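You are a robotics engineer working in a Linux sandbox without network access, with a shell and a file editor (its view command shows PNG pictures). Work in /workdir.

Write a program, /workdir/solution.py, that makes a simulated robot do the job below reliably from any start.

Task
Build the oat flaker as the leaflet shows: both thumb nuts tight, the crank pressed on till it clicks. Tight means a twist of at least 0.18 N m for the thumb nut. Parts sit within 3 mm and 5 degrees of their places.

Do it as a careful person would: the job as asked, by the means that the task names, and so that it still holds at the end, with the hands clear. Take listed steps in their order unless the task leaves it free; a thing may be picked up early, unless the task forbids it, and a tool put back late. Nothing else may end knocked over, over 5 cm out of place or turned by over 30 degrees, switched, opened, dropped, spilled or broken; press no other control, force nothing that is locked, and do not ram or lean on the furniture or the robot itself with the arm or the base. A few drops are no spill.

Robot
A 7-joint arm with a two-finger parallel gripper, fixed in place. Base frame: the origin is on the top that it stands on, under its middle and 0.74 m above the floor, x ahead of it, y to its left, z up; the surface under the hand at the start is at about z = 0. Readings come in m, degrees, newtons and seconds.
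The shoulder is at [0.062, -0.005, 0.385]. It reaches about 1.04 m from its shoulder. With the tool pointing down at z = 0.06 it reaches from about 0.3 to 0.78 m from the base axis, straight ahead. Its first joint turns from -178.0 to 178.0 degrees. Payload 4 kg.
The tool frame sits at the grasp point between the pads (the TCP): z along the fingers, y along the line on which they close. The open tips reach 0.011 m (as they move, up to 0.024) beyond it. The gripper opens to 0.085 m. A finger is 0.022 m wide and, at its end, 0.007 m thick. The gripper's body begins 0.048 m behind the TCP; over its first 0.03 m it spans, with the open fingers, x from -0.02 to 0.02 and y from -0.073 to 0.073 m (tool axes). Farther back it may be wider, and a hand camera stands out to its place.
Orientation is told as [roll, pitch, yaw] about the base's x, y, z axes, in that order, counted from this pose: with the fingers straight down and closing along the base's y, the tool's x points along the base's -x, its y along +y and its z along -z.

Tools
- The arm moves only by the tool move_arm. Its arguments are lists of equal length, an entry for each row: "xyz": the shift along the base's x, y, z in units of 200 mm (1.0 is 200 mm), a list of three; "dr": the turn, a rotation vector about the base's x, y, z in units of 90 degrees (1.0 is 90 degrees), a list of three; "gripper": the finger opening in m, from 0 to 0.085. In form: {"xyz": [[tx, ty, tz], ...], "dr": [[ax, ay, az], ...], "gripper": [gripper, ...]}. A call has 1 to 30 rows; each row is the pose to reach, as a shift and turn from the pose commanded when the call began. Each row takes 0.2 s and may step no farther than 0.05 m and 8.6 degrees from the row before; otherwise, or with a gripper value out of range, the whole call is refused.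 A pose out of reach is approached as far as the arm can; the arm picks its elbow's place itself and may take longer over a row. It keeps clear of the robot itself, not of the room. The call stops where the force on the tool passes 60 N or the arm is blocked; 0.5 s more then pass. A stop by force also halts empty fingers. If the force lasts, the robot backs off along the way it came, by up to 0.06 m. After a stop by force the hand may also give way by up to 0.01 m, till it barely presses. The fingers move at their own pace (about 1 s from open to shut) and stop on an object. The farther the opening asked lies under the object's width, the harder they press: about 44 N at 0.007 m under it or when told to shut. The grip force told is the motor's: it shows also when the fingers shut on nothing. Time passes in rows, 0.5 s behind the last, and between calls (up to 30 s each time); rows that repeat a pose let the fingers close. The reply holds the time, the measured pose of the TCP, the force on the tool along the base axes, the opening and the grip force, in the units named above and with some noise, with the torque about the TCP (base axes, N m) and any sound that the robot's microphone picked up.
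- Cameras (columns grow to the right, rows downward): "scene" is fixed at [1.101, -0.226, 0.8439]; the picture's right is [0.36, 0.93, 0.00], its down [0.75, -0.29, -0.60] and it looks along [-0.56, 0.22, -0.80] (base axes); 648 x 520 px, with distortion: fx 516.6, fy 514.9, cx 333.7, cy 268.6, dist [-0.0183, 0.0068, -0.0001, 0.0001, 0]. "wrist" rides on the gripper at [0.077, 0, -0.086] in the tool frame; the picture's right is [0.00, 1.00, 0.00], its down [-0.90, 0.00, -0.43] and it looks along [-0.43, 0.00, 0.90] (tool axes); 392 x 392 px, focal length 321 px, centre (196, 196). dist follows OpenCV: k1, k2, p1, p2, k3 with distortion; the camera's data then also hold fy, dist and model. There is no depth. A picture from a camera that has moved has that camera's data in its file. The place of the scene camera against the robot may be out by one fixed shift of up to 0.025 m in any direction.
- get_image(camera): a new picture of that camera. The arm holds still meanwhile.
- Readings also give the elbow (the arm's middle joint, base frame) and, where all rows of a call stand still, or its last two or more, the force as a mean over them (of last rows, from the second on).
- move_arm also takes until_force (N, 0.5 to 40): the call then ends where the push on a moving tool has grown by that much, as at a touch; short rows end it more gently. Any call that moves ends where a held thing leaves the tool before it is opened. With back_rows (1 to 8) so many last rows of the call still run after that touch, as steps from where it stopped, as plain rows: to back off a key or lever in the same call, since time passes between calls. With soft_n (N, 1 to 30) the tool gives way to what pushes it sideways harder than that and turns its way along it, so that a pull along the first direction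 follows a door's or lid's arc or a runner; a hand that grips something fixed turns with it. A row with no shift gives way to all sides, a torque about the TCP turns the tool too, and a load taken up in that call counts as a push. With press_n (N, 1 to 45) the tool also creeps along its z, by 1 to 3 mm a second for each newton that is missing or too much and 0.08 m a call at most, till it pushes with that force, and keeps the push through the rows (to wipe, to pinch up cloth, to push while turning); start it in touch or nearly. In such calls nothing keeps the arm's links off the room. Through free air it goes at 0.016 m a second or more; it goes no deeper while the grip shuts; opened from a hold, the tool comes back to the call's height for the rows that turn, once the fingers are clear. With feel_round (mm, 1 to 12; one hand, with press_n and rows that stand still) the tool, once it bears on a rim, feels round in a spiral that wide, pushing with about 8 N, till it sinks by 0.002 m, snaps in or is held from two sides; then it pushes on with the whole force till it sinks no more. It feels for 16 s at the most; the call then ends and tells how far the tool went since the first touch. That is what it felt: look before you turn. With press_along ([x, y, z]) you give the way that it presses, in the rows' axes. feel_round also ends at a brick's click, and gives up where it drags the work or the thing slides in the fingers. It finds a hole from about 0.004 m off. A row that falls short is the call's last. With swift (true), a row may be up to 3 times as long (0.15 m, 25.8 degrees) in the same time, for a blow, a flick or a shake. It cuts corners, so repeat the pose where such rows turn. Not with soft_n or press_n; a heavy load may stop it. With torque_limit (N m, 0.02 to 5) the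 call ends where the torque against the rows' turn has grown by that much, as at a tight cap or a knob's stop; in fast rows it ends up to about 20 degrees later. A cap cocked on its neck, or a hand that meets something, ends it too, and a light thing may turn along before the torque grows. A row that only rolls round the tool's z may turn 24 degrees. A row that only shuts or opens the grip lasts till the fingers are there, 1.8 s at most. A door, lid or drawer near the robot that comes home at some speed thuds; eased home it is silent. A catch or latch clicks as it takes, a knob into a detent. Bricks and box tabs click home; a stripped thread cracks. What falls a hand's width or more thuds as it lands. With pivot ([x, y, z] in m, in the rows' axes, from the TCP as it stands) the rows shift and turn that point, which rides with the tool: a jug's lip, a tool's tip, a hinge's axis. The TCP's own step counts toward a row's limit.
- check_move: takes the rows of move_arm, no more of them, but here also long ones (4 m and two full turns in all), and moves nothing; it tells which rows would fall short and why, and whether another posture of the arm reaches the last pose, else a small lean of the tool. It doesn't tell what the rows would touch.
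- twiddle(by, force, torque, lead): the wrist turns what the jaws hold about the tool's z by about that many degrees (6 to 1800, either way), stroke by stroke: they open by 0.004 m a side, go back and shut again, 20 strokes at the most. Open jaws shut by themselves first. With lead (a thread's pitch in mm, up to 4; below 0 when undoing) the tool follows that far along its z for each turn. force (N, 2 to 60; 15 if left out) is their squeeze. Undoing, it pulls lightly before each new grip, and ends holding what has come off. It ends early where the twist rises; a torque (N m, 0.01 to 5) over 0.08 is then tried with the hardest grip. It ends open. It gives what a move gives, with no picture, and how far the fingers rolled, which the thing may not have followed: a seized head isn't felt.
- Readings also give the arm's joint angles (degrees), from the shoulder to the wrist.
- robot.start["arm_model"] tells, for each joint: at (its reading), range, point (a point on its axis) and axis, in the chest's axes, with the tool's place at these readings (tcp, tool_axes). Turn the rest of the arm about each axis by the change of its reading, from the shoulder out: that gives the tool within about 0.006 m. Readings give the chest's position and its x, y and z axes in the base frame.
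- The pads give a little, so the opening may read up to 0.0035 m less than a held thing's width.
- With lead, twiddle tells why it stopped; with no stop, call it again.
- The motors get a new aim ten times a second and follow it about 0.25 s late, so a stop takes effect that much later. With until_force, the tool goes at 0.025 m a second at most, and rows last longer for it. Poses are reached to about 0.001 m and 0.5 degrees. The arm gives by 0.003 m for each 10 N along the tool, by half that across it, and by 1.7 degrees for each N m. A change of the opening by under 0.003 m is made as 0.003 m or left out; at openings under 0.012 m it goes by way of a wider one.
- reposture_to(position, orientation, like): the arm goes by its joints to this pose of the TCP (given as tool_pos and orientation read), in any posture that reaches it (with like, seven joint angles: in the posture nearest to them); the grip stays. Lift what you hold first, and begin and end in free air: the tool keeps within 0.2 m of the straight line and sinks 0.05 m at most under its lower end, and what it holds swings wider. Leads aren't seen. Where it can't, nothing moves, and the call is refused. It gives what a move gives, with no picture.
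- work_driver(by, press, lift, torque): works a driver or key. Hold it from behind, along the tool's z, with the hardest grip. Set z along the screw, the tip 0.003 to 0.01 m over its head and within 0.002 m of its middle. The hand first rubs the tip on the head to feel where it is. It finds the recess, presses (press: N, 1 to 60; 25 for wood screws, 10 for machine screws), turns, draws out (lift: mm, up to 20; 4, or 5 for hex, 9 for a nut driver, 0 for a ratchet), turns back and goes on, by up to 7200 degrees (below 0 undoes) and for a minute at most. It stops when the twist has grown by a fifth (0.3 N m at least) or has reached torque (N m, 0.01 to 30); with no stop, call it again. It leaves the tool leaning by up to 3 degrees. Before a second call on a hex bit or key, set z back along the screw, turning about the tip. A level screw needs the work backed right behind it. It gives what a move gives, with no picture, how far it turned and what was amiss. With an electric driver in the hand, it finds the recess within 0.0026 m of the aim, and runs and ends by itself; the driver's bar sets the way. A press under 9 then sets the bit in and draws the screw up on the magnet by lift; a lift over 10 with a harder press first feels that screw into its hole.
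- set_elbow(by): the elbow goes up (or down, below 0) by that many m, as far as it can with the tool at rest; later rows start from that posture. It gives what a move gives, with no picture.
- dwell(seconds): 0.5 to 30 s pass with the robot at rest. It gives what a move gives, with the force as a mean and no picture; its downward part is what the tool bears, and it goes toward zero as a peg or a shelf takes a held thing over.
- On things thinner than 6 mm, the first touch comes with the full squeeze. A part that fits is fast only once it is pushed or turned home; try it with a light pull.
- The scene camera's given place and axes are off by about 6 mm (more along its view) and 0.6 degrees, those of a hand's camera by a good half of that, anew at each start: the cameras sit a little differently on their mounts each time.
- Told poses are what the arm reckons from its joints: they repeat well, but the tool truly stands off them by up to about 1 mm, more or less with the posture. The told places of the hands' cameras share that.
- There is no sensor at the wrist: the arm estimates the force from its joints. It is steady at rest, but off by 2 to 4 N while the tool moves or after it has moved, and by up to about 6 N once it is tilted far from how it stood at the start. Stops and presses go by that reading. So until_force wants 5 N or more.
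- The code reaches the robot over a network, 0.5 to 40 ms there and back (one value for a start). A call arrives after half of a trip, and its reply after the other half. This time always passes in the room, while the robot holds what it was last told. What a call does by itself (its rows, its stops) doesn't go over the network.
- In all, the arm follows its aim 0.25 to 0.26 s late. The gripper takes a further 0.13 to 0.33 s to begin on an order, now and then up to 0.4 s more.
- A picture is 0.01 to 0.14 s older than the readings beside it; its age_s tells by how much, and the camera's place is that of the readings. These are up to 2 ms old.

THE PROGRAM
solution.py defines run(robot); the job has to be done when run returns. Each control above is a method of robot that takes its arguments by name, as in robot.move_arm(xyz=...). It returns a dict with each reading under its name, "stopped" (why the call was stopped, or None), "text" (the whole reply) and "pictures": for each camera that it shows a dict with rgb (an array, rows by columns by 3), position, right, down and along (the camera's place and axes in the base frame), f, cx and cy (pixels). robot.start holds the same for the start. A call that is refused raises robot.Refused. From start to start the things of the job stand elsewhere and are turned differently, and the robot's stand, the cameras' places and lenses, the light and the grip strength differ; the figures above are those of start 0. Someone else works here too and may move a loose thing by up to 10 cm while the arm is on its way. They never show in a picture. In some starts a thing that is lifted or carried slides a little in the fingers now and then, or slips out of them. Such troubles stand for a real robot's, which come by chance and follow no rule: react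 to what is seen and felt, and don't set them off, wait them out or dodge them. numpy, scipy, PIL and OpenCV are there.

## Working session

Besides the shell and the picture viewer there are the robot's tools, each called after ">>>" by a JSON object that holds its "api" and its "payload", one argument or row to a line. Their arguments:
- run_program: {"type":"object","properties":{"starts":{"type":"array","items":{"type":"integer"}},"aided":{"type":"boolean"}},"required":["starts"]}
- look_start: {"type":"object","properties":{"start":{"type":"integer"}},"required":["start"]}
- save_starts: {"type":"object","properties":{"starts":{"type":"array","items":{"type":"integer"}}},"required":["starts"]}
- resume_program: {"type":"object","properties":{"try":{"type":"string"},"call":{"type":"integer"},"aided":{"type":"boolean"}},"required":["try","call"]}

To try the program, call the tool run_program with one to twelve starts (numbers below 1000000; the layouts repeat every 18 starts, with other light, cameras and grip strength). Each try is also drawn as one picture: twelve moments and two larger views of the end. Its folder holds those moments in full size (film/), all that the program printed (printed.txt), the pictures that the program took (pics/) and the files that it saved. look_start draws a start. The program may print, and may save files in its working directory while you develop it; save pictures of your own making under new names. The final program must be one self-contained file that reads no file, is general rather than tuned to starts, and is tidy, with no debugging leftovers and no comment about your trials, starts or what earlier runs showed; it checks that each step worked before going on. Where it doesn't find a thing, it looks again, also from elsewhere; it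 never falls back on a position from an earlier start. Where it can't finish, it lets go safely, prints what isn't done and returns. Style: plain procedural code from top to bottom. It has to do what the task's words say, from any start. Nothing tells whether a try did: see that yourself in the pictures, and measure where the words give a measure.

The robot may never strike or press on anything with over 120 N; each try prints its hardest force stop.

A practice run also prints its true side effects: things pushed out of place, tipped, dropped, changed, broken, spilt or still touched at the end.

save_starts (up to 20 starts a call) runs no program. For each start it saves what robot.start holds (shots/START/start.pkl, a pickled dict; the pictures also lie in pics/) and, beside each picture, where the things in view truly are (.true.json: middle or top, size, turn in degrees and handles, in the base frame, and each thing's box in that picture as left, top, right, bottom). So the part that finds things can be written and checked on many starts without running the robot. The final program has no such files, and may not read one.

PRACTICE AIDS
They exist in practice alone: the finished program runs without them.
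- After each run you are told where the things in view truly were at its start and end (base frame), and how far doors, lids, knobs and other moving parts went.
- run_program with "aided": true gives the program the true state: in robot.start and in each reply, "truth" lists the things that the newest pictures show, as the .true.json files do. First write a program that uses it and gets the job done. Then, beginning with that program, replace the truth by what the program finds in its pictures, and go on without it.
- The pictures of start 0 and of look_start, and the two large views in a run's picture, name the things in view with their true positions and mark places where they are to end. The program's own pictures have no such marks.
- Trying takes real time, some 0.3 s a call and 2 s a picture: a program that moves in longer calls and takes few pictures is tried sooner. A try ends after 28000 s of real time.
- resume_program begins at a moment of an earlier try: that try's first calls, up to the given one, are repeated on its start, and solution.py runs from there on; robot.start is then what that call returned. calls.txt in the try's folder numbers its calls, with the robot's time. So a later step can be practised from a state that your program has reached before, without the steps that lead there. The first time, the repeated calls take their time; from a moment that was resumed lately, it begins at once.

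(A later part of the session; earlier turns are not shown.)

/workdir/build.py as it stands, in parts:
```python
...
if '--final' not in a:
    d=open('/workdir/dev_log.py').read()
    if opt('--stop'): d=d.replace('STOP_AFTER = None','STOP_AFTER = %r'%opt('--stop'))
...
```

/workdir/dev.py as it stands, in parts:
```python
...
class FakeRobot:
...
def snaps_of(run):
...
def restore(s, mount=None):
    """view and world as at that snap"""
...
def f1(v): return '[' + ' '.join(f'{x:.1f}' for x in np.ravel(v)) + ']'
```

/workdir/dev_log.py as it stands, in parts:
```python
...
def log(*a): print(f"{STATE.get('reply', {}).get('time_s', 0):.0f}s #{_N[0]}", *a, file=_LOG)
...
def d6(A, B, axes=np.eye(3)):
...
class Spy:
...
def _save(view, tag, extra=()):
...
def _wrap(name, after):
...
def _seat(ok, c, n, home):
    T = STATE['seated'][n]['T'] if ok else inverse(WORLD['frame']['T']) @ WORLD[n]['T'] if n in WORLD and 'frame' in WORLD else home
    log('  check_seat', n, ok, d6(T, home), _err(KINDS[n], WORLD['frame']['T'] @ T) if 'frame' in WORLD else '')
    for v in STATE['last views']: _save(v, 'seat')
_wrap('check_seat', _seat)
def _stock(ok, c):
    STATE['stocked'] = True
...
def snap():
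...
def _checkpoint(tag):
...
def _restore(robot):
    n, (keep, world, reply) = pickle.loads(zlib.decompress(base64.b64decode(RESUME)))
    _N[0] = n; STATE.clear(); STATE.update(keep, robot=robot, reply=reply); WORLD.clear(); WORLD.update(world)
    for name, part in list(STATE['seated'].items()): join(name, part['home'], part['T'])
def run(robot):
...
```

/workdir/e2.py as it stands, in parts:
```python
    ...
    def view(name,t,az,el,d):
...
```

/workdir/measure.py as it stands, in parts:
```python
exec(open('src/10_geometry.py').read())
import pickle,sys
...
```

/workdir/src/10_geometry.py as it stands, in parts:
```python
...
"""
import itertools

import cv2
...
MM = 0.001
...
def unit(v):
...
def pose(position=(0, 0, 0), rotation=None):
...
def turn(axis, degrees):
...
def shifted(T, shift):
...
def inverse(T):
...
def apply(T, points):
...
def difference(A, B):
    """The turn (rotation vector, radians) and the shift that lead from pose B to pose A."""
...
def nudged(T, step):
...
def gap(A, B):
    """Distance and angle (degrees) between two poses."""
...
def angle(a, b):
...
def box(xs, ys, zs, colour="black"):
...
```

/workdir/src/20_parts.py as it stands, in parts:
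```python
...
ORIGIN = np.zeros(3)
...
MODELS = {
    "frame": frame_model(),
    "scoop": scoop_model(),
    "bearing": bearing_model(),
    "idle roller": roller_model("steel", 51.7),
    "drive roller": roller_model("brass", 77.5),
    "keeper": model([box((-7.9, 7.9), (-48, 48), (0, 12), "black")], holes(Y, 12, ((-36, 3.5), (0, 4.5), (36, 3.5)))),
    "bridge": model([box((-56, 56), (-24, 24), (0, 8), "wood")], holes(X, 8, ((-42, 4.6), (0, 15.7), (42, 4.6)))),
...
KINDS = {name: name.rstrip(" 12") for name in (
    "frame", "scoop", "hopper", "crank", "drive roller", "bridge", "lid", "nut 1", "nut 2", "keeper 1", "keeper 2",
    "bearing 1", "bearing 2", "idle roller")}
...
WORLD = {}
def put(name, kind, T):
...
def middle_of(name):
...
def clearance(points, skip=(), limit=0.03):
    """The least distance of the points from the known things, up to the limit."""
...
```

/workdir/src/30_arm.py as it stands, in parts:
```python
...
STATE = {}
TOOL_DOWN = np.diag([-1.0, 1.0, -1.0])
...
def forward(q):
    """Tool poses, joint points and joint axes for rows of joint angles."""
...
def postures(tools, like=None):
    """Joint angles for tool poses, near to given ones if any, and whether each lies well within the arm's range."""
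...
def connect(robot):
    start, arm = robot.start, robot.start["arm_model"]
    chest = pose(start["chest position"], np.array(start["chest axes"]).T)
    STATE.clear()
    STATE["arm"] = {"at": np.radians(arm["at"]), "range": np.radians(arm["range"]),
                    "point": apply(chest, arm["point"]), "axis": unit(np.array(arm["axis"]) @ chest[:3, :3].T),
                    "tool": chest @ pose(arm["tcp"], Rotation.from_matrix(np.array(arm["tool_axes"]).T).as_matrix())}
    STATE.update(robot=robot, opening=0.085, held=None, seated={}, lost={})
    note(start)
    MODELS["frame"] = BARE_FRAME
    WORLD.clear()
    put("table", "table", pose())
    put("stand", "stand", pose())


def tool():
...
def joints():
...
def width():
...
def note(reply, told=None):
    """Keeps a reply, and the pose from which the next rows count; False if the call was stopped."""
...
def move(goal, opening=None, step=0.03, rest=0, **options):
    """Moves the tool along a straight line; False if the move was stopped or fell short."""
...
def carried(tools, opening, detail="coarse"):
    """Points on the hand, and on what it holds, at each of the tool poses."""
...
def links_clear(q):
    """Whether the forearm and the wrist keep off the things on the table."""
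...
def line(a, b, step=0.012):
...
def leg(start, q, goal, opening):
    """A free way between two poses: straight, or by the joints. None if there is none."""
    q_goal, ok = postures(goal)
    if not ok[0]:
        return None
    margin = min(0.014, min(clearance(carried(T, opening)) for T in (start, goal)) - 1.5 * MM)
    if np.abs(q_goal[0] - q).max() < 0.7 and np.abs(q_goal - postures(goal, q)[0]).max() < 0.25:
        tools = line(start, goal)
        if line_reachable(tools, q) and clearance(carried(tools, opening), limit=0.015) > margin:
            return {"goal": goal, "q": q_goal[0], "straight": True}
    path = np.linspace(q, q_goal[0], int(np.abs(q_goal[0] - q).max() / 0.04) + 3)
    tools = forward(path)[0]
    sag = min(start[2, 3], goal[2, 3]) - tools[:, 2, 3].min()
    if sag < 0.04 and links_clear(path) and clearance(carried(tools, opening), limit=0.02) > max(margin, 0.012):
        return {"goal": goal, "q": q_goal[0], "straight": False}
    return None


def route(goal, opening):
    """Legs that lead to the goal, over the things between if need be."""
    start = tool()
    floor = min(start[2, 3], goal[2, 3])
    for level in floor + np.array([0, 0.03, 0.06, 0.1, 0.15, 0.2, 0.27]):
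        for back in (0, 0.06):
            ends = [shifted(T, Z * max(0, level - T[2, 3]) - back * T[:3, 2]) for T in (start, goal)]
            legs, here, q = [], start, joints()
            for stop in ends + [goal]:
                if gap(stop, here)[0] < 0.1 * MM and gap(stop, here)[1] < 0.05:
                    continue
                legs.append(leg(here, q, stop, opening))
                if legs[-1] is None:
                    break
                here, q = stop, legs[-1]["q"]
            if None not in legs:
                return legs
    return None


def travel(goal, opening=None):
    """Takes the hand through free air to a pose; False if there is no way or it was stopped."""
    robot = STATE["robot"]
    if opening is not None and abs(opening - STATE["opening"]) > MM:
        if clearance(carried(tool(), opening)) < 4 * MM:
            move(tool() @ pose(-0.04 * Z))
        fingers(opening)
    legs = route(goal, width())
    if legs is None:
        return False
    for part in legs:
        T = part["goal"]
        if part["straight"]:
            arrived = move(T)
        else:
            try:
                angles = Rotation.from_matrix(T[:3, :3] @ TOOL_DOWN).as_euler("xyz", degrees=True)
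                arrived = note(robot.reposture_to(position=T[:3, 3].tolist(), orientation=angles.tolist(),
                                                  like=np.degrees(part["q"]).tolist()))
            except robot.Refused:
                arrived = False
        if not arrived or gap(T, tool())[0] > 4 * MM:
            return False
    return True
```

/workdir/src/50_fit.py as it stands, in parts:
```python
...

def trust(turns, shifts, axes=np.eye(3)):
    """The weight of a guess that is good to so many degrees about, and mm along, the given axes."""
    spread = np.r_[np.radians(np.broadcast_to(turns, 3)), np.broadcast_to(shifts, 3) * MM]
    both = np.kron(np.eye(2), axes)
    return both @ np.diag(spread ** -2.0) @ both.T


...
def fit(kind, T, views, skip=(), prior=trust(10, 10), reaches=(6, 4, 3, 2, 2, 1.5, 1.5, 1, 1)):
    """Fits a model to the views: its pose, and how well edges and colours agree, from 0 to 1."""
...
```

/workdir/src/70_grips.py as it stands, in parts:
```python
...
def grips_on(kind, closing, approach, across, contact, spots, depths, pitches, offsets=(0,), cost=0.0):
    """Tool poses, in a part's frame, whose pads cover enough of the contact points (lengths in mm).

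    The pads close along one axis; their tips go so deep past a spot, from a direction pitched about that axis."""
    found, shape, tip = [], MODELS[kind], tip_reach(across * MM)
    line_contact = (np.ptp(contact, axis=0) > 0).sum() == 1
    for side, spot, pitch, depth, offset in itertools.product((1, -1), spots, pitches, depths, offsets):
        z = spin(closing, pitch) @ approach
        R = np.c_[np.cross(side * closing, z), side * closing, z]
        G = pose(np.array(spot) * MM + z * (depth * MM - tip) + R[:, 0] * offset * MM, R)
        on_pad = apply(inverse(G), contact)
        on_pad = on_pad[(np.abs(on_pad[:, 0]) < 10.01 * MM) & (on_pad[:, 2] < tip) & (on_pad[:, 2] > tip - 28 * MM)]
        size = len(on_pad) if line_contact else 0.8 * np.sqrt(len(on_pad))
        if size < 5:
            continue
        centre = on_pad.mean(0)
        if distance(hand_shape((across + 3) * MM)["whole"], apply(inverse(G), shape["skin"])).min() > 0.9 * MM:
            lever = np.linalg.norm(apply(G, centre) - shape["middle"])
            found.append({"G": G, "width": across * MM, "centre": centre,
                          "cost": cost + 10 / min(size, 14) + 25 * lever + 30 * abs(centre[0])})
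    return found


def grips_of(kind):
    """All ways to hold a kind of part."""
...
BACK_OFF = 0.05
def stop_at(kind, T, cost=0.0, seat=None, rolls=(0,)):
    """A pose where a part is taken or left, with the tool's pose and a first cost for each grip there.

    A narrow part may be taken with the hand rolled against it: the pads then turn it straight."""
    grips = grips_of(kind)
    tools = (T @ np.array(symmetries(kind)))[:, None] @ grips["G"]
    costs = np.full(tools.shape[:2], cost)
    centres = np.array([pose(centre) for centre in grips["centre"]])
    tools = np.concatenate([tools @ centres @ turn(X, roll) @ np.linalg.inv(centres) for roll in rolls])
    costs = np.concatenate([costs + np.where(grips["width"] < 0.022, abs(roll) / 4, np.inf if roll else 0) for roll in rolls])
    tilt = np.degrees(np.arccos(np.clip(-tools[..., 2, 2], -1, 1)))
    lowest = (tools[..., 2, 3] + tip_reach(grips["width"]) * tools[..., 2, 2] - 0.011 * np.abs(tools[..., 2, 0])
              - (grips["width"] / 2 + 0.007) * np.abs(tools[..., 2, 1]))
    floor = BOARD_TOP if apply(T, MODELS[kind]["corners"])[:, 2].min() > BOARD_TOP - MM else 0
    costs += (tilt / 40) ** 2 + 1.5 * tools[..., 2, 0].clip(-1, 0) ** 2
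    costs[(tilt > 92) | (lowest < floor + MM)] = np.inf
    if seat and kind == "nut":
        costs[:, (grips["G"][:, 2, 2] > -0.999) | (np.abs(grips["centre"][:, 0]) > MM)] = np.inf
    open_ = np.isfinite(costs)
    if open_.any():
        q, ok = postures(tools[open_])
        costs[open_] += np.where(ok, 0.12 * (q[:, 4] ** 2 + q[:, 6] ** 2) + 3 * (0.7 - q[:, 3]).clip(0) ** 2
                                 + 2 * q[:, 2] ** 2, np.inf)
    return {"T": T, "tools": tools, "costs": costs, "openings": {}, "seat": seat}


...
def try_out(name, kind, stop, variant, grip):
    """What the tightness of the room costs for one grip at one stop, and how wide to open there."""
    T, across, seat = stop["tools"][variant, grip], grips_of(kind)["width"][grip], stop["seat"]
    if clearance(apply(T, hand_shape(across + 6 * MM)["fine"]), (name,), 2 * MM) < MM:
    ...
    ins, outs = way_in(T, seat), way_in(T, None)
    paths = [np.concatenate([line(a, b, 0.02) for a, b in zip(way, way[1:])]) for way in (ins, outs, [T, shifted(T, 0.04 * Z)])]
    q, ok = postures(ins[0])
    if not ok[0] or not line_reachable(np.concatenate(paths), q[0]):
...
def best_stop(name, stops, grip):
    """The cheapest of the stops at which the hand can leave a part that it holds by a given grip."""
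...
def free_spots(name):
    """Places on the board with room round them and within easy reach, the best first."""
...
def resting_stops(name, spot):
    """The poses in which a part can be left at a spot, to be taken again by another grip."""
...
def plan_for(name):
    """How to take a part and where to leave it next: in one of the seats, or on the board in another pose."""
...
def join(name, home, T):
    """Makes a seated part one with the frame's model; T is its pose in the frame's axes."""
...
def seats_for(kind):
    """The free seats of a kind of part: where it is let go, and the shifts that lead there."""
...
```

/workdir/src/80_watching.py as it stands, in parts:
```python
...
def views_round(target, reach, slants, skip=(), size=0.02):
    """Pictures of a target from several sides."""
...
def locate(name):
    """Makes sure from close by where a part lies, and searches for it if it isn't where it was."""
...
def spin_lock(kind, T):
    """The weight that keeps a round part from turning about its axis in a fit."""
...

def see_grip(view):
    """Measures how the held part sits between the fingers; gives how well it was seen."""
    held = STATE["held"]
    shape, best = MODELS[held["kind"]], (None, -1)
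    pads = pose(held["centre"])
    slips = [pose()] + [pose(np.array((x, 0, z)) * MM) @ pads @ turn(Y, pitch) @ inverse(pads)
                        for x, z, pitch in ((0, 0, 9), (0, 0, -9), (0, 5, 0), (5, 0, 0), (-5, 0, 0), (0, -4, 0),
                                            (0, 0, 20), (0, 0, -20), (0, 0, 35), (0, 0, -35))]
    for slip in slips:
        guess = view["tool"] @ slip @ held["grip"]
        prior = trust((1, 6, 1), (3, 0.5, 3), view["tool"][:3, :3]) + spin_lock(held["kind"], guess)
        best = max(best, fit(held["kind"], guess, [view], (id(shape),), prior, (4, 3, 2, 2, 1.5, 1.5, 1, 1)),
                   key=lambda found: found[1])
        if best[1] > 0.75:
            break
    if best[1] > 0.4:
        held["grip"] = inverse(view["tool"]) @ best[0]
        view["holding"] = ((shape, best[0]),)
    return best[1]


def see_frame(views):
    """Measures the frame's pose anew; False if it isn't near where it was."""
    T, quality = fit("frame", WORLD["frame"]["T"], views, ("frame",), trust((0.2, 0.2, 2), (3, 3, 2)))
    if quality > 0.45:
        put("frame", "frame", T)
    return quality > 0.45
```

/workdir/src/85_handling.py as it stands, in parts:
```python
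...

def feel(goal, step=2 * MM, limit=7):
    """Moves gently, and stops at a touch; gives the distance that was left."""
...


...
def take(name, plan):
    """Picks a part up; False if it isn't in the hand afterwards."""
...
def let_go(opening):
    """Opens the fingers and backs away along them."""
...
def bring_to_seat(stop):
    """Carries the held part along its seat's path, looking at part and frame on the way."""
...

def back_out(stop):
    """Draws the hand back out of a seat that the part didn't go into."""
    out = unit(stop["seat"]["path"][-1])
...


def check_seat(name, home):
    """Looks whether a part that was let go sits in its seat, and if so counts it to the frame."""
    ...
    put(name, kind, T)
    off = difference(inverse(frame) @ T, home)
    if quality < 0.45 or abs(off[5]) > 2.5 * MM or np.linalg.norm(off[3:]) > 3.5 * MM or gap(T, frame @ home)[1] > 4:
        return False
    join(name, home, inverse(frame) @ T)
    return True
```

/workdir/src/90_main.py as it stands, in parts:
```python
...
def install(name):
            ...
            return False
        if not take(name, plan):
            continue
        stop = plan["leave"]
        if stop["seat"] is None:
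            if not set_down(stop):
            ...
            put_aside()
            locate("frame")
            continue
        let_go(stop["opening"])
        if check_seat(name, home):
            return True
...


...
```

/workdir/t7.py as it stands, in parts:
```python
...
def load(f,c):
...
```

```bash
cd /workdir && python - <<'EOF'
def sub(f, a, b, n=1):
    s=open(f).read(); assert s.count(a)>=1, (f,a); open(f,'w').write(s.replace(a,b,n))
sub('src/20_parts.py','box((-7.9, 7.9), (-48, 48), (0, 12), "black")','box((-8, 8), (-48, 48), (0, 12), "black")')
sub('src/50_fit.py','''def trust(turns, shifts, axes=np.eye(3)):
    """The weight of a guess that is good to so many degrees about, and mm along, the given axes."""
    spread = np.r_[np.radians(np.broadcast_to(turns, 3)), np.broadcast_to(shifts, 3) * MM]
    both = np.kron(np.eye(2), axes)
    return both @ np.diag(spread ** -2.0) @ both.T
''','''def trust(turns, shifts, axes=np.eye(3), lever=ORIGIN):
    """The weight of a guess that is good to so many degrees about, and mm along, the given axes.

    The shifts are those of the point at `lever` from the thing's origin."""
    spread = np.r_[np.radians(np.broadcast_to(turns, 3)), np.broadcast_to(shifts, 3) * MM]
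    both = np.kron(np.eye(2), axes)
    both[:3, 3:] = np.cross(np.eye(3), lever) @ axes
    return both @ np.diag(spread ** -2.0) @ both.T
''')
s=open('src/80_watching.py').read()
s=s[:s.index('def see_grip')]+'''def see_grip(view):
    """Measures how the held part sits between the fingers; gives how well it was seen.

    One picture tells little of depth, so the part keeps its depth in the fingers unless it has clearly slid."""
    held, axes = STATE["held"], view["tool"][:3, :3]
    shape, pads = MODELS[held["kind"]], pose(held["centre"])

    def fitted(slip, depth):
        guess = view["tool"] @ slip @ held["grip"]
        lever = apply(view["tool"], held["centre"]) - guess[:3, 3]
        prior = trust((0.3, 6, 0.3), (3, 0.3, depth), axes, lever) + spin_lock(held["kind"], guess)
        return fit(held["kind"], guess, [view], (id(shape),), prior, (4, 3, 2, 2, 1.5, 1.5, 1, 1))

    steady = best = fitted(pose(), 0.03)
    for x, z, pitch in ((0, 0, 0), (0, 0, 9), (0, 0, -9), (0, 5, 0), (5, 0, 0), (-5, 0, 0), (0, -4, 0), (0, 9, 0),
                        (0, 0, 20), (0, 0, -20), (0, 0, 35), (0, 0, -35)):
        slid = fitted(pose(np.array((x, 0, z)) * MM) @ pads @ turn(Y, pitch) @ inverse(pads), 3)
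        off, turned = gap(slid[0] @ inverse(held["grip"]) @ pads, steady[0] @ inverse(held["grip"]) @ pads)
        if (off > 2.5 * MM or turned > 3) and slid[1] > best[1]:
            best = slid
        if best[1] > 0.75:
            break
    if best[1] > 0.4:
        held["grip"] = inverse(view["tool"]) @ best[0]
        view["holding"] = ((shape, best[0]),)
    return best[1]


def see_frame(views):
    """Measures the frame's pose anew; False if it isn't near where it was. It keeps its height and tilt unless it has rocked."""
    before = WORLD["frame"]["T"]
    T, quality = fit("frame", before, views, ("frame",), trust(1, 3))
    if abs(T[2, 3] - before[2, 3]) < 3 * MM and angle(T[:3, 2], before[:3, 2]) < 1.2:
        steady = nudged(before, difference(T, before) * (0, 0, 1, 1, 1, 0))
        T, quality = fit("frame", steady, views, ("frame",), trust((0.005, 0.005, 2), (3, 3, 0.01)), (3, 2, 1.5, 1, 1))
    if quality > 0.45:
        put("frame", "frame", T)
    return quality > 0.45


def locate_frame():
    return see_frame(views_round(middle_of("frame"), 0.26, (25, 45), ("frame",))) or locate("frame")
'''
open('src/80_watching.py','w').write(s)
sub('src/90_main.py','locate("frame")','locate_frame()')
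sub('src/70_grips.py','''    if seat and kind == "nut":
''','''    if seat and kind in ("bearing", "keeper", "bridge"):
        costs += (np.linalg.norm(apply(grips["G"], grips["centre"])[:, :2], axis=1) / 0.015) ** 2
    if seat and kind == "nut":
''')
sub('src/70_grips.py','''np.linalg.norm(apply(grips["G"], grips["centre"])[:, :2], axis=1) / 0.015''','''grips["off middle"] / 0.015''')
sub('src/70_grips.py','''            lever = np.linalg.norm(apply(G, centre) - shape["middle"])
            found.append({"G": G, "width": across * MM, "centre": centre,
                          "cost": cost + 10 / min(size, 14) + 25 * lever + 30 * abs(centre[0])})
''','''            lever = apply(G, centre) - shape["middle"]
            found.append({"G": G, "width": across * MM, "centre": centre, "off middle": np.hypot(*lever[:2]),
                          "cost": cost + 10 / min(size, 14) + 25 * np.linalg.norm(lever) + 30 * abs(centre[0])})
''')
EOF
cat > t11.py <<'EOF'
exec(open('dev.py').read())
S=snaps_of('017_start7'); s=[x for x in S if x['n']<=146][-1]
connect(FakeRobot(pickle.load(open('/workdir/shots/7/start.pkl','rb'))))
restore(s)
def at(T):
    q,ok=postures(T); STATE['reply']=dict(STATE['reply'],tool_pos=T[:3,3],orientation=Rotation.from_matrix(T[:3,:3]@TOOL_DOWN).as_euler('xyz',degrees=True),**{'joint angles':np.degrees(q[0])},width=0.03); return q[0]
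q=at(s['tool'])
p=plan_for('bearing 2'); goal=p['take']['tool']@pose(-BACK_OFF*Z)
qg=postures(goal)[0][0]
print(f1(np.degrees(q)),f1(np.degrees(qg)),f1(1e3*goal[:3,3]),f1(10*goal[:3,2]),f1(1e3*tool()[:3,3]))
start=tool(); floor=min(start[2,3],goal[2,3])
for level in floor+np.array([0,0.03,0.06,0.1,0.15,0.2,0.27]):
  for back in (0,0.06):
    ends=[shifted(T,Z*max(0,level-T[2,3])-back*T[:3,2]) for T in (start,goal)]
    qs=[postures(T)[0][0] for T in ends]; path=np.linspace(qs[0],qs[1],60); tools=forward(path)[0]
    print(round(level,2),back,[postures(T)[1][0] for T in ends],'sag',round(min(e[2,3] for e in ends)-tools[:,2,3].min(),3),links_clear(path),round(clearance(carried(tools,.03)),3),leg(ends[1],qs[1],goal,.03) is not None,'dev',round(max(np.linalg.norm(np.cross(t[:3,3]-ends[0][:3,3],unit(ends[1][:3,3]-ends[0][:3,3]))) for t in tools),2))
EOF
python t11.py
```

```text
[-31.5 33.8 0.0 129.4 -71.8 29.0 -100.8] [51.0 70.7 0.1 139.9 -74.2 -64.5 -29.8] [416.3 13.3 100.1] [6.7 -5.5 -4.9] [440.8 -65.2 161.3]
0.1 0 [np.True_, np.True_] sag 0.066 True -0.007 True dev 0.11
0.1 0.06 [np.True_, np.True_] sag -0.0 True 0.023 False dev 0.23
0.13 0 [np.True_, np.False_] sag 0.004 True -0.014 False dev 0.3
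0.13 0.06 [np.True_, np.False_] sag 0.006 True 0.022 False dev 0.23
0.16 0 [np.True_, np.False_] sag 0.029 True -0.011 False dev 0.29
0.16 0.06 [np.True_, np.False_] sag 0.029 True 0.023 False dev 0.23
0.2 0 [np.True_, np.False_] sag 0.045 True 0.023 False dev 0.27
0.2 0.06 [np.True_, np.False_] sag 0.043 True 0.03 False dev 0.21
0.25 0 [np.True_, np.False_] sag 0.062 True 0.03 False dev 0.23
0.25 0.06 [np.True_, np.False_] sag 0.055 True 0.03 False dev 0.18
0.3 0 [np.True_, np.False_] sag 0.073 True 0.03 False dev 0.2
0.3 0.06 [np.True_, np.True_] sag 0.063 True 0.03 False dev 0.16
0.37 0 [np.True_, np.True_] sag 0.081 True 0.03 False dev 0.17
0.37 0.06 [np.True_, np.True_] sag 0.069 True 0.03 False dev 0.14
```

```bash
cd /workdir && python - <<'EOF'
def sub(f, a, b, n=1):
    s=open(f).read(); assert s.count(a)>=1, (f,a); open(f,'w').write(s.replace(a,b,n))
s=open('src/30_arm.py').read()
a,b=s.index('def route('),s.index('def travel(')
s=s[:a]+'''def route(goal, opening):
    """Legs that lead to the goal, over the things between if need be. None if there is no way."""
    start = tool()
    detours = [(rise, back) for rise in (0, 0.03, 0.06, 0.1, 0.15, 0.2, 0.27) for back in (0, 0.06)]

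    @functools.cache
    def leaving(rise, back):
        if not rise + back:
            return start, joints(), []
        way = leg(start, joints(), shifted(start, rise * Z - back * start[:3, 2]), opening)
        return way and (way["goal"], way["q"], [way])

    @functools.cache
    def arriving(rise, back):
        T = shifted(goal, rise * Z - back * goal[:3, 2])
        q, ok = postures(T)
        ways = [leg(T, q[0], goal, opening)] if rise + back else []
        return (T, q[0], ways) if ok[0] and None not in ways else None

    pairs = sorted(itertools.product(detours, repeat=2),
                   key=lambda pair: np.sum(pair) + 0.04 * np.count_nonzero(np.sum(pair, 1)) + 0.1 * np.sum(pair, 0)[1])
    for arch, (first, last) in itertools.product((0, 0.12, 0.25), pairs):
        if not (leaving(*first) and arriving(*last)):
            continue
        (here, q, legs), (there, q_there, closing) = leaving(*first), arriving(*last)
        if arch:
            top = leg(here, q, shifted(forward((q + q_there)[None] / 2)[0][0], arch * Z), opening)
            if top is None:
                continue
            here, q, legs = top["goal"], top["q"], legs + [top]
        across = leg(here, q, there, opening)
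        if across:
            return legs + [across] + closing
    return None


'''+s[b:]
open('src/30_arm.py','w').write(s)
sub('src/30_arm.py','''    if sag < 0.04 and links_clear(path) and''','''    swing = np.linalg.norm(tools[:, None, :3, 3] - np.linspace(start, goal, 30)[:, :3, 3], axis=2).min(1).max()
    if sag < 0.04 and swing < 0.18 and links_clear(path) and''')
sub('src/30_arm.py','''    margin = min(0.014, min(clearance(carried(T, opening)) for T in (start, goal)) - 1.5 * MM)
''','''    margin = min(0.014, min(clearance(carried(T, opening), limit=0.016) for T in (start, goal)) - 1.5 * MM)
''')
sub('src/30_arm.py','seated={}, lost={})','seated={}, lost={}, failed=[])')
sub('src/10_geometry.py','import itertools\n','import functools\nimport itertools\n')
sub('src/70_grips.py','''    costs[(tilt > 92)''','''    for failed in STATE["failed"]:
        costs += 2.5 * ((np.abs(tools - failed)[..., :3, :] < (0.2, 0.2, 0.2, 0.012)).all((-1, -2)))
    costs[(tilt > 92)''')
EOF
cat >> t11.py <<'EOF'
t=time.time(); r=route(goal,0.03); print(time.time()-t, r and [(f1(1e3*l['goal'][:3,3]),l['straight']) for l in r])
s=[x for x in S if x['n']<=128][-1]; restore(s); at(s['tool']); print(STATE['held']['name'])
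for spot in free_spots('bearing 2'):
    stop=best_stop('bearing 2',resting_stops('bearing 2',spot),STATE['held']['index'])
    if stop:
        t=time.time(); goal=shifted(stop['part']@inverse(STATE['held']['grip']),0.04*Z); r=route(goal,0.021); print(f1(1e3*goal[:3,3]),f1(10*goal[:3,2]),f1(np.degrees(postures(goal)[0])),time.time()-t, r and [(f1(1e3*l['goal'][:3,3]),l['straight']) for l in r])
EOF
python t11.py | tail -5
```

```text
0.3403646945953369 None
bearing 2
[329.0 397.3 98.5] [0.0 7.1 -7.1] [33.4 54.2 0.0 129.1 54.0 -46.9 3.7] 0.4168858528137207 [('[537.9 481.5 132.6]', True), ('[329.0 397.3 198.5]', False), ('[329.0 397.3 98.5]', True)]
[475.5 -16.9 98.5] [-3.5 -6.1 -7.1] [18.1 62.9 0.0 82.6 29.5 73.4 -156.7] 1.3847179412841797 [('[537.9 481.5 172.6]', True), ('[475.5 -16.9 158.5]', False), ('[475.5 -16.9 98.5]', True)]
[362.0 363.2 98.5] [3.5 -6.1 -7.1] [70.7 65.7 0.0 74.3 33.6 75.8 -149.8] 1.1495661735534668 [('[362.0 363.2 248.5]', False), ('[362.0 363.2 98.5]', True)]
```

```bash
cd /workdir && python - <<'EOF'
def sub(f, a, b, n=1):
    s=open(f).read(); assert s.count(a)>=1, (f,a); open(f,'w').write(s.replace(a,b,n))
sub('src/70_grips.py','''    paths = [np.concatenate([line(a, b, 0.02) for a, b in zip(way, way[1:])]) for way in (ins, outs, [T, shifted(T, 0.04 * Z)])]
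''','''    ways = ins, outs, [T, shifted(T, 0.07 * Z)], [outs[0], shifted(outs[0], 0.07 * Z)]
    paths = [np.concatenate([line(a, b, 0.02) for a, b in zip(way, way[1:])]) for way in ways]
''')
sub('src/70_grips.py','''+ 3 * (0.7 - q[:, 3]).clip(0) ** 2
''','''+ 3 * (np.abs(q[:, 3] - 1.45) - 0.75).clip(0) ** 2
''')
EOF
python t11.py | sed -n '1p;16,17p'; cat t4.py
```

```text
[-31.5 33.8 0.0 129.4 -71.8 29.0 -100.8] [-4.2 39.3 -0.0 113.7 0.1 26.9 63.7] [468.2 -28.3 120.7] [0.0 -0.0 -10.0] [440.8 -65.2 161.3]
0.060955047607421875 [('[468.2 -28.3 180.7]', False), ('[468.2 -28.3 120.7]', True)]
bearing 2
exec(open('dev.py').read())
import sys
F0=MODELS['frame']
ORDER=['scoop','bearing 1','bearing 2','idle roller','drive roller','keeper 1','keeper 2','bridge','nut 1','nut 2','hopper','lid','crank']
if 0 in eval(sys.argv[1]):
  for k in MAIN_COLOUR:
    if k!='frame': t0=time.time(); print(k,len(grips_of(k)['G']),f'{time.time()-t0:.1f}s',end='; ')
  print()
for i in eval(sys.argv[1]):
    connect(FakeRobot(pickle.load(open(f'shots/{i}/start.pkl','rb')))); m,W=pickle.load(open(f'tmp/w{i}.pkl','rb')); WORLD.update(W); STATE['seated']={}; MODELS['frame']=F0
    msg=''; t0=time.time()
    for n in ORDER:
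        if n not in WORLD: msg+=f' {n}?'; continue
        kind=WORLD[n]['kind']; seats=seats_for(kind); t1=time.time()
        p=plan_for(n)
        if p is None: msg+=f' **{n} NONE r={np.linalg.norm(middle_of(n)):.2f}**'
        else: msg+=f" {n[:3]}{p['cost']:.0f}"+(f"x{p['transfers']}" if p['transfers']>1 else '')+f"[{p['hold']['width']*1e3:.0f},{angle(p['take']['tool'][:3,2],-Z):.0f},{angle(p['leave']['tool'][:3,2],-Z):.0f}]"
        if time.time()-t1>8: msg+=f'({time.time()-t1:.0f}s)'
        home=(p['leave']['seat'] if p and p['leave']['seat'] else seats[0])['home']
        join(n,home,home)
    print(i,f'{time.time()-t0:.0f}s',msg,flush=True)
```

```bash
cd /workdir && python tl.py tmp/a.png 2 640 runs/017_start17/d0212_*seat.jpg
```

```text
(no output)
```

View /workdir/tmp/a.png

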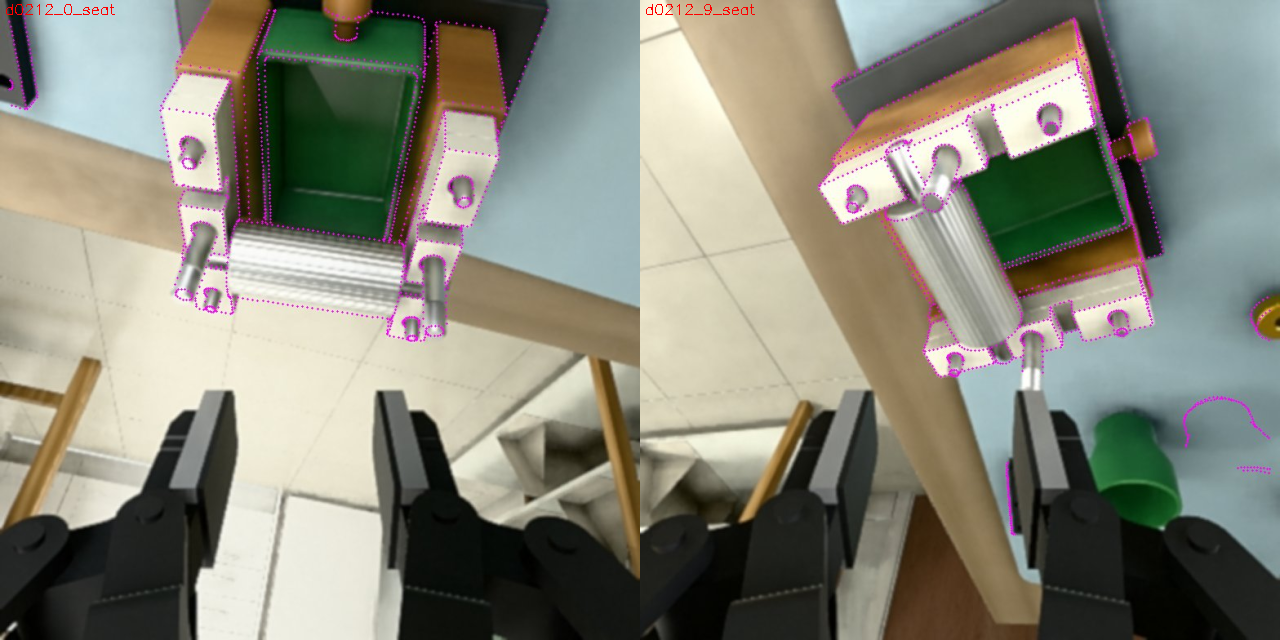

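```bash
cd /workdir && python - <<'EOF'
def sub(f, a, b, n=1):
    s=open(f).read(); assert s.count(a)>=1, (f,a); open(f,'w').write(s.replace(a,b,n))
sub('src/85_handling.py','''    off = difference(inverse(frame) @ T, home)
    if quality < 0.45 or abs(off[5]) > 2.5 * MM or np.linalg.norm(off[3:]) > 3.5 * MM or gap(T, frame @ home)[1] > 4:
        return False
    join(name, home, inverse(frame) @ T)
    return True
''','''    off = difference(inverse(frame) @ T, home)[3:] / MM
    aside, high, play = LEEWAY.get(kind, (3.5, 3.5, 0.4))
    if quality < 0.45 or np.hypot(*off[:2]) > aside or abs(off[2]) > high or gap(T, frame @ home)[1] > 4:
        return False
    join(name, home, shifted(home, np.clip(off, -np.array(play), play) * (MM, MM, 0)))
    return True
''')
sub('src/85_handling.py','''def feel(''','''# In mm: how far aside and how high a seated part may seem to be, and how far its seat truly lets it move.
LEEWAY = {"scoop": (2.3, 3, 2.3), "idle roller": (4, 4.2, (2, 0.3, 0)), "drive roller": (4, 4.2, (2, 0.3, 0)),
          "hopper": (3.5, 3, 1), "lid": (4, 3, 2)}


def feel(''')
sub('src/90_main.py','''        if not take(name, plan):
            continue
''','''        if not take(name, plan):
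            STATE["failed"].append(plan["take"]["tool"])
            continue
''')
sub('src/90_main.py','''            back_out(stop)
''','''            STATE["failed"].append(stop["tool"])
            back_out(stop)
''')
sub('dev_log.py','''    for name, part in list(STATE['seated'].items()): join(name, part['home'], part['T'])''','''    STATE.setdefault('failed', [])
    for name, part in list(STATE['seated'].items()): join(name, part['home'], part['T'] if abs(part['T'][2, 3] - part['home'][2, 3]) < 1e-6 else part['home'])''')
sub('dev_log.py','''    log('  check_seat', n, ok, d6(T, home),''','''    log('  check_seat', n, ok, d6(T, home), STATE.pop('seat fit', ''),''')
sub('dev_log.py','''_wrap('check_seat', _seat)''','''_wrap('check_seat', _seat)
_wrap('join', lambda r, c, n, home, T: n in c['W'] and STATE.update({'seat fit': 'seen ' + d6(inverse(WORLD['frame']['T']) @ c['W'][n], home)}))''')
EOF
cat > e5.py <<'EOF'
def height():
    return f1(1e3 * apply(inverse(WORLD['frame']['T']), tool()[:3, 3]))
def run(robot):
    robot = Spy(robot); _restore(robot)
    for name, lead in (('nut 1', 1.25), ('nut 2', 2.0)):
        locate(name); plan = plan_for(name); take(name, plan); stop = plan['leave']
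        bring_to_seat(stop); up = WORLD['frame']['T'][:3, 2]
        log('nut at', f1(1e3 * (inverse(WORLD['frame']['T']) @ tool() @ STATE['held']['grip'])[:3, 3]), 'tcp', height())
        feel(shifted(STATE['aim'], -0.008 * up), MM, 5)
        log('nut at', f1(1e3 * (inverse(WORLD['frame']['T']) @ tool() @ STATE['held']['grip'])[:3, 3]), 'tcp', height())
        T = tool() @ STATE['held']['grip']; see_grip(snap()); STATE['held'] = None; put(name, 'nut', T)
        for k in range(8):
            r = robot.twiddle(by=720, force=15, torque=0.25, lead=lead); note(r); STATE['opening'] = width()
            v = snap(); best = max((fit('nut', shifted(T, -d * MM * up), [v], (name,), trust(0.1, (0.3, 0.3, 5))) for d in (0, 2, 4)), key=lambda f: f[1]); T = best[0]; put(name, 'nut', T); _save(v, 'nut')
            log('seen', f1(1e3 * (inverse(WORLD['frame']['T']) @ T)[:3, 3]), round(best[1], 2), 'tcp', height(), 'true', [t['centre'] for t in STATE['truth'] if t['name'] == 'thumb nut'])
            if 'twist' in r['text'] and k > 1 and r['stopped']: break
        move(shifted(tool(), 0.05 * up))
        home = stop['seat']['home'] @ inverse(stop['seat']['T']) @ stop['part']
        check_seat(name, home)
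    _checkpoint('end')
EOF
python build.py --resume 'runs/017_start9/ck_*_end.pkl' --extra e5.py; tail -3 runs/017_start9/calls.txt
```

```text
resume 017_start9 call 266
265 475.9 s reposture_to
266 475.9 s get_image
267 477.5 s move_arm
```

>>> {"api": "resume_program", "payload": {
  "try": "017_start9",
  "call": 266,
  "aided": true
}}

```text
start 9: the program crashed; ended at 496 s after 13 calls; force stops 0; side effects: flaker nut1 is still touched; picture: runs/018_start9/film.png
truly, at the start (base frame, m): flaker frame middle [0.46, -0.01, 0.076], turned -119.0 degrees; flake scoop middle [0.213, -0.19, 0.032], turned 46.0 degrees; bearing bar middle [0.617, 0.14, 0.025], turned 171.0 degrees; keeper bar middle [0.343, 0.118, 0.02], turned -172.0 degrees; bearing bar middle [0.421, 0.189, 0.025], turned -84.0 degrees; keeper bar middle [0.71, 0.218, 0.02], turned -166.0 degrees; drive roller middle [0.682, 0.3, 0.029], turned -44.0 degrees; idle roller middle [0.29, -0.104, 0.029], turned -44.0 degrees; bridge plate middle [0.296, 0.015, 0.026], turned 46.0 degrees; hopper middle [0.486, 0.268, 0.047], turned 128.0 degrees; hopper lid middle [0.556, 0.396, 0.024], turned 106.0 degrees; thumb nut middle [0.562, 0.047, 0.021], turned -134.0 degrees; thumb nut middle [0.738, 0.279, 0.021], turned -144.0 degrees; crank handle middle [0.688, 0.411, 0.024], turned 136.0 degrees; flaker board middle [0.465, 0.11, 0.011], turned 46.0 degrees
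truly, at the end (base frame, m): flaker frame middle [0.46, -0.01, 0.076], turned -119.0 degrees; flake scoop middle [0.449, -0.003, 0.048], turned -119.0 degrees; bearing bar middle [0.481, 0.027, 0.096], turned 61.0 degrees; keeper bar middle [0.48, 0.027, 0.112], turned -118.0 degrees; bearing bar middle [0.44, -0.047, 0.096], turned -119.0 degrees; keeper bar middle [0.44, -0.047, 0.112], turned 61.0 degrees; drive roller middle [0.44, -0.015, 0.101], turned 151.0 degrees; idle roller middle [0.474, -0.018, 0.101], turned -29.0 degrees; bridge plate middle [0.461, -0.01, 0.122], turned -119.0 degrees; hopper middle [0.486, 0.268, 0.047], turned 128.0 degrees; hopper lid middle [0.556, 0.397, 0.024], turned 106.0 degrees; thumb nut middle [0.562, 0.047, 0.021], turned -134.0 degrees; thumb nut middle [0.738, 0.278, 0.061], turned -145.0 degrees; crank handle middle [0.688, 0.411, 0.024], turned 136.0 degrees; flaker board middle [0.465, 0.11, 0.011], turned 46.0 degrees; flaker leaflet middle [0.308, 0.353, 0.133], turned 46.0 degrees
Traceback (most recent call last):
  File "solution.py", line 1931, in run
    bring_to_seat(stop); up = WORLD['frame']['T'][:3, 2]
    ~~~~~~~~~~~~~^^^^^^
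  File "solution.py", line 1860, in outer
    out = inner(*a, **k); after(out, ctx, *a, **k); return out
  File "solution.py", line 1736, in bring_to_seat
    if not travel(aim(seat["shifts"][0])):
                      ~~~~^^^^^^^^^^
TypeError: 'NoneType' object is not subscriptable
```

```bash
cd /workdir && cat runs/018_start9/log.txt | cut -c1-200; python - <<'EOF'
exec(open('dev.py').read())
S=snaps_of('018_start9'); connect(FakeRobot(pickle.load(open('/workdir/shots/9/start.pkl','rb')))); restore(S[1])
g=grips_of('nut'); name='nut 1'
first=stop_at('nut',WORLD[name]['T']); seats=[stop_at('nut',s['T'],s['cost'],s) for s in seats_for('nut')]
for i in range(len(g['G'])):
    if np.isfinite(seats[0]['costs'][:,i].min()): print(i,f1(1e3*g['G'][i][:3,3]),f1(g['cost'][i]),f1(first['costs'][:,i].min()),f1([s['costs'][:,i].min() for s in seats]), try_out(name,'nut',first,first['costs'][:,i].argmin(),i), try_out(name,'nut',seats[0],seats[0]['costs'][:,i].argmin(),i))
print(f1(np.degrees(postures(pose((0.738,0.279,0.04),TOOL_DOWN))[0])))
EOF
```

```text
482s #270    recognise nut 1 q=0.97 ('[738.5 277.7 20.8]', 'up [-0.0 0.2 10.0]')
482s #270   locate nut 1 True turn[-0.0 -0.0 -0.8] shift[-0.9 -0.8 -0.0] ERR[0.5 -1.3 -0.2]
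482s #270   plan nut 1 cost 7.5 x2 w25 G[0.0 -0.2 28.9] dir[0.0 2.6 -9.7] tilts 15,15 open 39 1s
493s #276    feel left 0.2 F [0.5 -0.5 1.0]
496s #279    grip q=0.80 turn[-0.0 1.2 -0.0] shift[0.2 -0.1 0.0] ERR[-0.1 1.7 0.1]
496s #279   take nut 1 True w 0.0254 F 29.2
0 [0.0 0.0 28.3] [1.0] [inf] [0.0 0.0] (inf, None) (0.0, np.float64(0.0314))
5 [0.0 0.0 30.8] [1.5] [inf] [0.0 0.0] (inf, None) (0.0, np.float64(0.0314))
10 [0.0 0.0 32.8] [2.1] [inf] [0.0 0.0] (inf, None) (0.0, np.float64(0.0314))
187 [0.0 0.0 28.3] [1.0] [inf] [0.0 0.0] (inf, None) (0.0, np.float64(0.0314))
192 [0.0 0.0 30.8] [1.5] [inf] [0.0 0.0] (inf, None) (0.0, np.float64(0.0314))
197 [0.0 0.0 32.8] [2.1] [inf] [0.0 0.0] (inf, None) (0.0, np.float64(0.0314))
[22.3 90.5 0.0 5.4 -0.0 84.1 157.7]
```

```bash
cd /workdir && python - <<'EOF'
def sub(f, a, b, n=1):
    s=open(f).read(); assert s.count(a)>=1, (f,a); open(f,'w').write(s.replace(a,b,n))
sub('src/90_main.py','''        let_go(stop["opening"])
        if check_seat''','''        if KINDS[name] == "nut":
            screw_down(name)
        elif name == "crank":
            press_on(stop)
        else:
            let_go(stop["opening"])
        if check_seat''')
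EOF
cat > e5.py <<'EOF'
def height():
    return f1(1e3 * apply(inverse(WORLD['frame']['T']), tool()[:3, 3]))
def screw_down(name):
        robot = STATE['robot']; lead = 1.25 if name == 'nut 1' else 2.0
        up = WORLD['frame']['T'][:3, 2]
        log('nut at', f1(1e3 * (inverse(WORLD['frame']['T']) @ tool() @ STATE['held']['grip'])[:3, 3]), 'tcp', height())
        feel(shifted(STATE['aim'], -0.008 * up), MM, 5)
        log('nut at', f1(1e3 * (inverse(WORLD['frame']['T']) @ tool() @ STATE['held']['grip'])[:3, 3]), 'tcp', height())
        T = tool() @ STATE['held']['grip']; see_grip(snap()); STATE['held'] = None; put(name, 'nut', T)
        for k in range(6):
            r = robot.twiddle(by=720, force=15, torque=0.25, lead=lead); note(r); STATE['opening'] = width()
            v = snap(); best = max((fit('nut', shifted(T, -d * MM * up), [v], (name,), trust(0.1, (0.3, 0.3, 5))) for d in (0, 2, 4)), key=lambda f: f[1]); T = best[0]; put(name, 'nut', T); _save(v, 'nut')
            log('seen', f1(1e3 * (inverse(WORLD['frame']['T']) @ T)[:3, 3]), round(best[1], 2), 'tcp', height(), 'true', [t['centre'] for t in STATE['truth'] if t['name'] == 'thumb nut'])
            if r['stopped']: break
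        move(shifted(tool(), 0.05 * up))
MAX_TRIES = 3
EOF
python build.py --resume 'runs/017_start9/ck_*_end.pkl' --extra e5.py --stop lid
```

```text
resume 017_start9 call 266
```

>>> {"api": "resume_program", "payload": {
  "try": "017_start9",
  "call": 266,
  "aided": true
}}

```text
start 9: the program ran to its end; ended at 1055 s after 151 calls; force stops 0; side effects: none; picture: runs/019_start9/film.png
truly, at the start (base frame, m): flaker frame middle [0.46, -0.01, 0.076], turned -119.0 degrees; flake scoop middle [0.213, -0.19, 0.032], turned 46.0 degrees; bearing bar middle [0.617, 0.14, 0.025], turned 171.0 degrees; keeper bar middle [0.343, 0.118, 0.02], turned -172.0 degrees; bearing bar middle [0.421, 0.189, 0.025], turned -84.0 degrees; keeper bar middle [0.71, 0.218, 0.02], turned -166.0 degrees; drive roller middle [0.682, 0.3, 0.029], turned -44.0 degrees; idle roller middle [0.29, -0.104, 0.029], turned -44.0 degrees; bridge plate middle [0.296, 0.015, 0.026], turned 46.0 degrees; hopper middle [0.486, 0.268, 0.047], turned 128.0 degrees; hopper lid middle [0.556, 0.396, 0.024], turned 106.0 degrees; thumb nut middle [0.562, 0.047, 0.021], turned -134.0 degrees; thumb nut middle [0.738, 0.279, 0.021], turned -144.0 degrees; crank handle middle [0.688, 0.411, 0.024], turned 136.0 degrees; flaker board middle [0.465, 0.11, 0.011], turned 46.0 degrees
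truly, at the end (base frame, m): flaker frame middle [0.46, -0.01, 0.076], turned -119.0 degrees; flake scoop middle [0.449, -0.003, 0.048], turned -119.0 degrees; bearing bar middle [0.481, 0.027, 0.095], turned 61.0 degrees; keeper bar middle [0.48, 0.027, 0.112], turned -118.0 degrees; bearing bar middle [0.44, -0.047, 0.095], turned -119.0 degrees; keeper bar middle [0.44, -0.047, 0.112], turned 61.0 degrees; drive roller middle [0.44, -0.015, 0.101], turned 151.0 degrees; idle roller middle [0.474, -0.018, 0.101], turned -29.0 degrees; bridge plate middle [0.461, -0.01, 0.122], turned -119.0 degrees; hopper middle [0.461, -0.011, 0.151], turned 106.0 degrees; hopper lid middle [0.461, -0.01, 0.193], turned 11.0 degrees; thumb nut middle [0.44, -0.047, 0.133], turned -76.0 degrees; thumb nut middle [0.48, 0.027, 0.133], turned -170.0 degrees; crank handle middle [0.688, 0.411, 0.024], turned 136.0 degrees; flaker board middle [0.465, 0.11, 0.011], turned 46.0 degrees; flaker leaflet middle [0.308, 0.353, 0.133], turned 46.0 degrees
Not fitted: lid, crank
```

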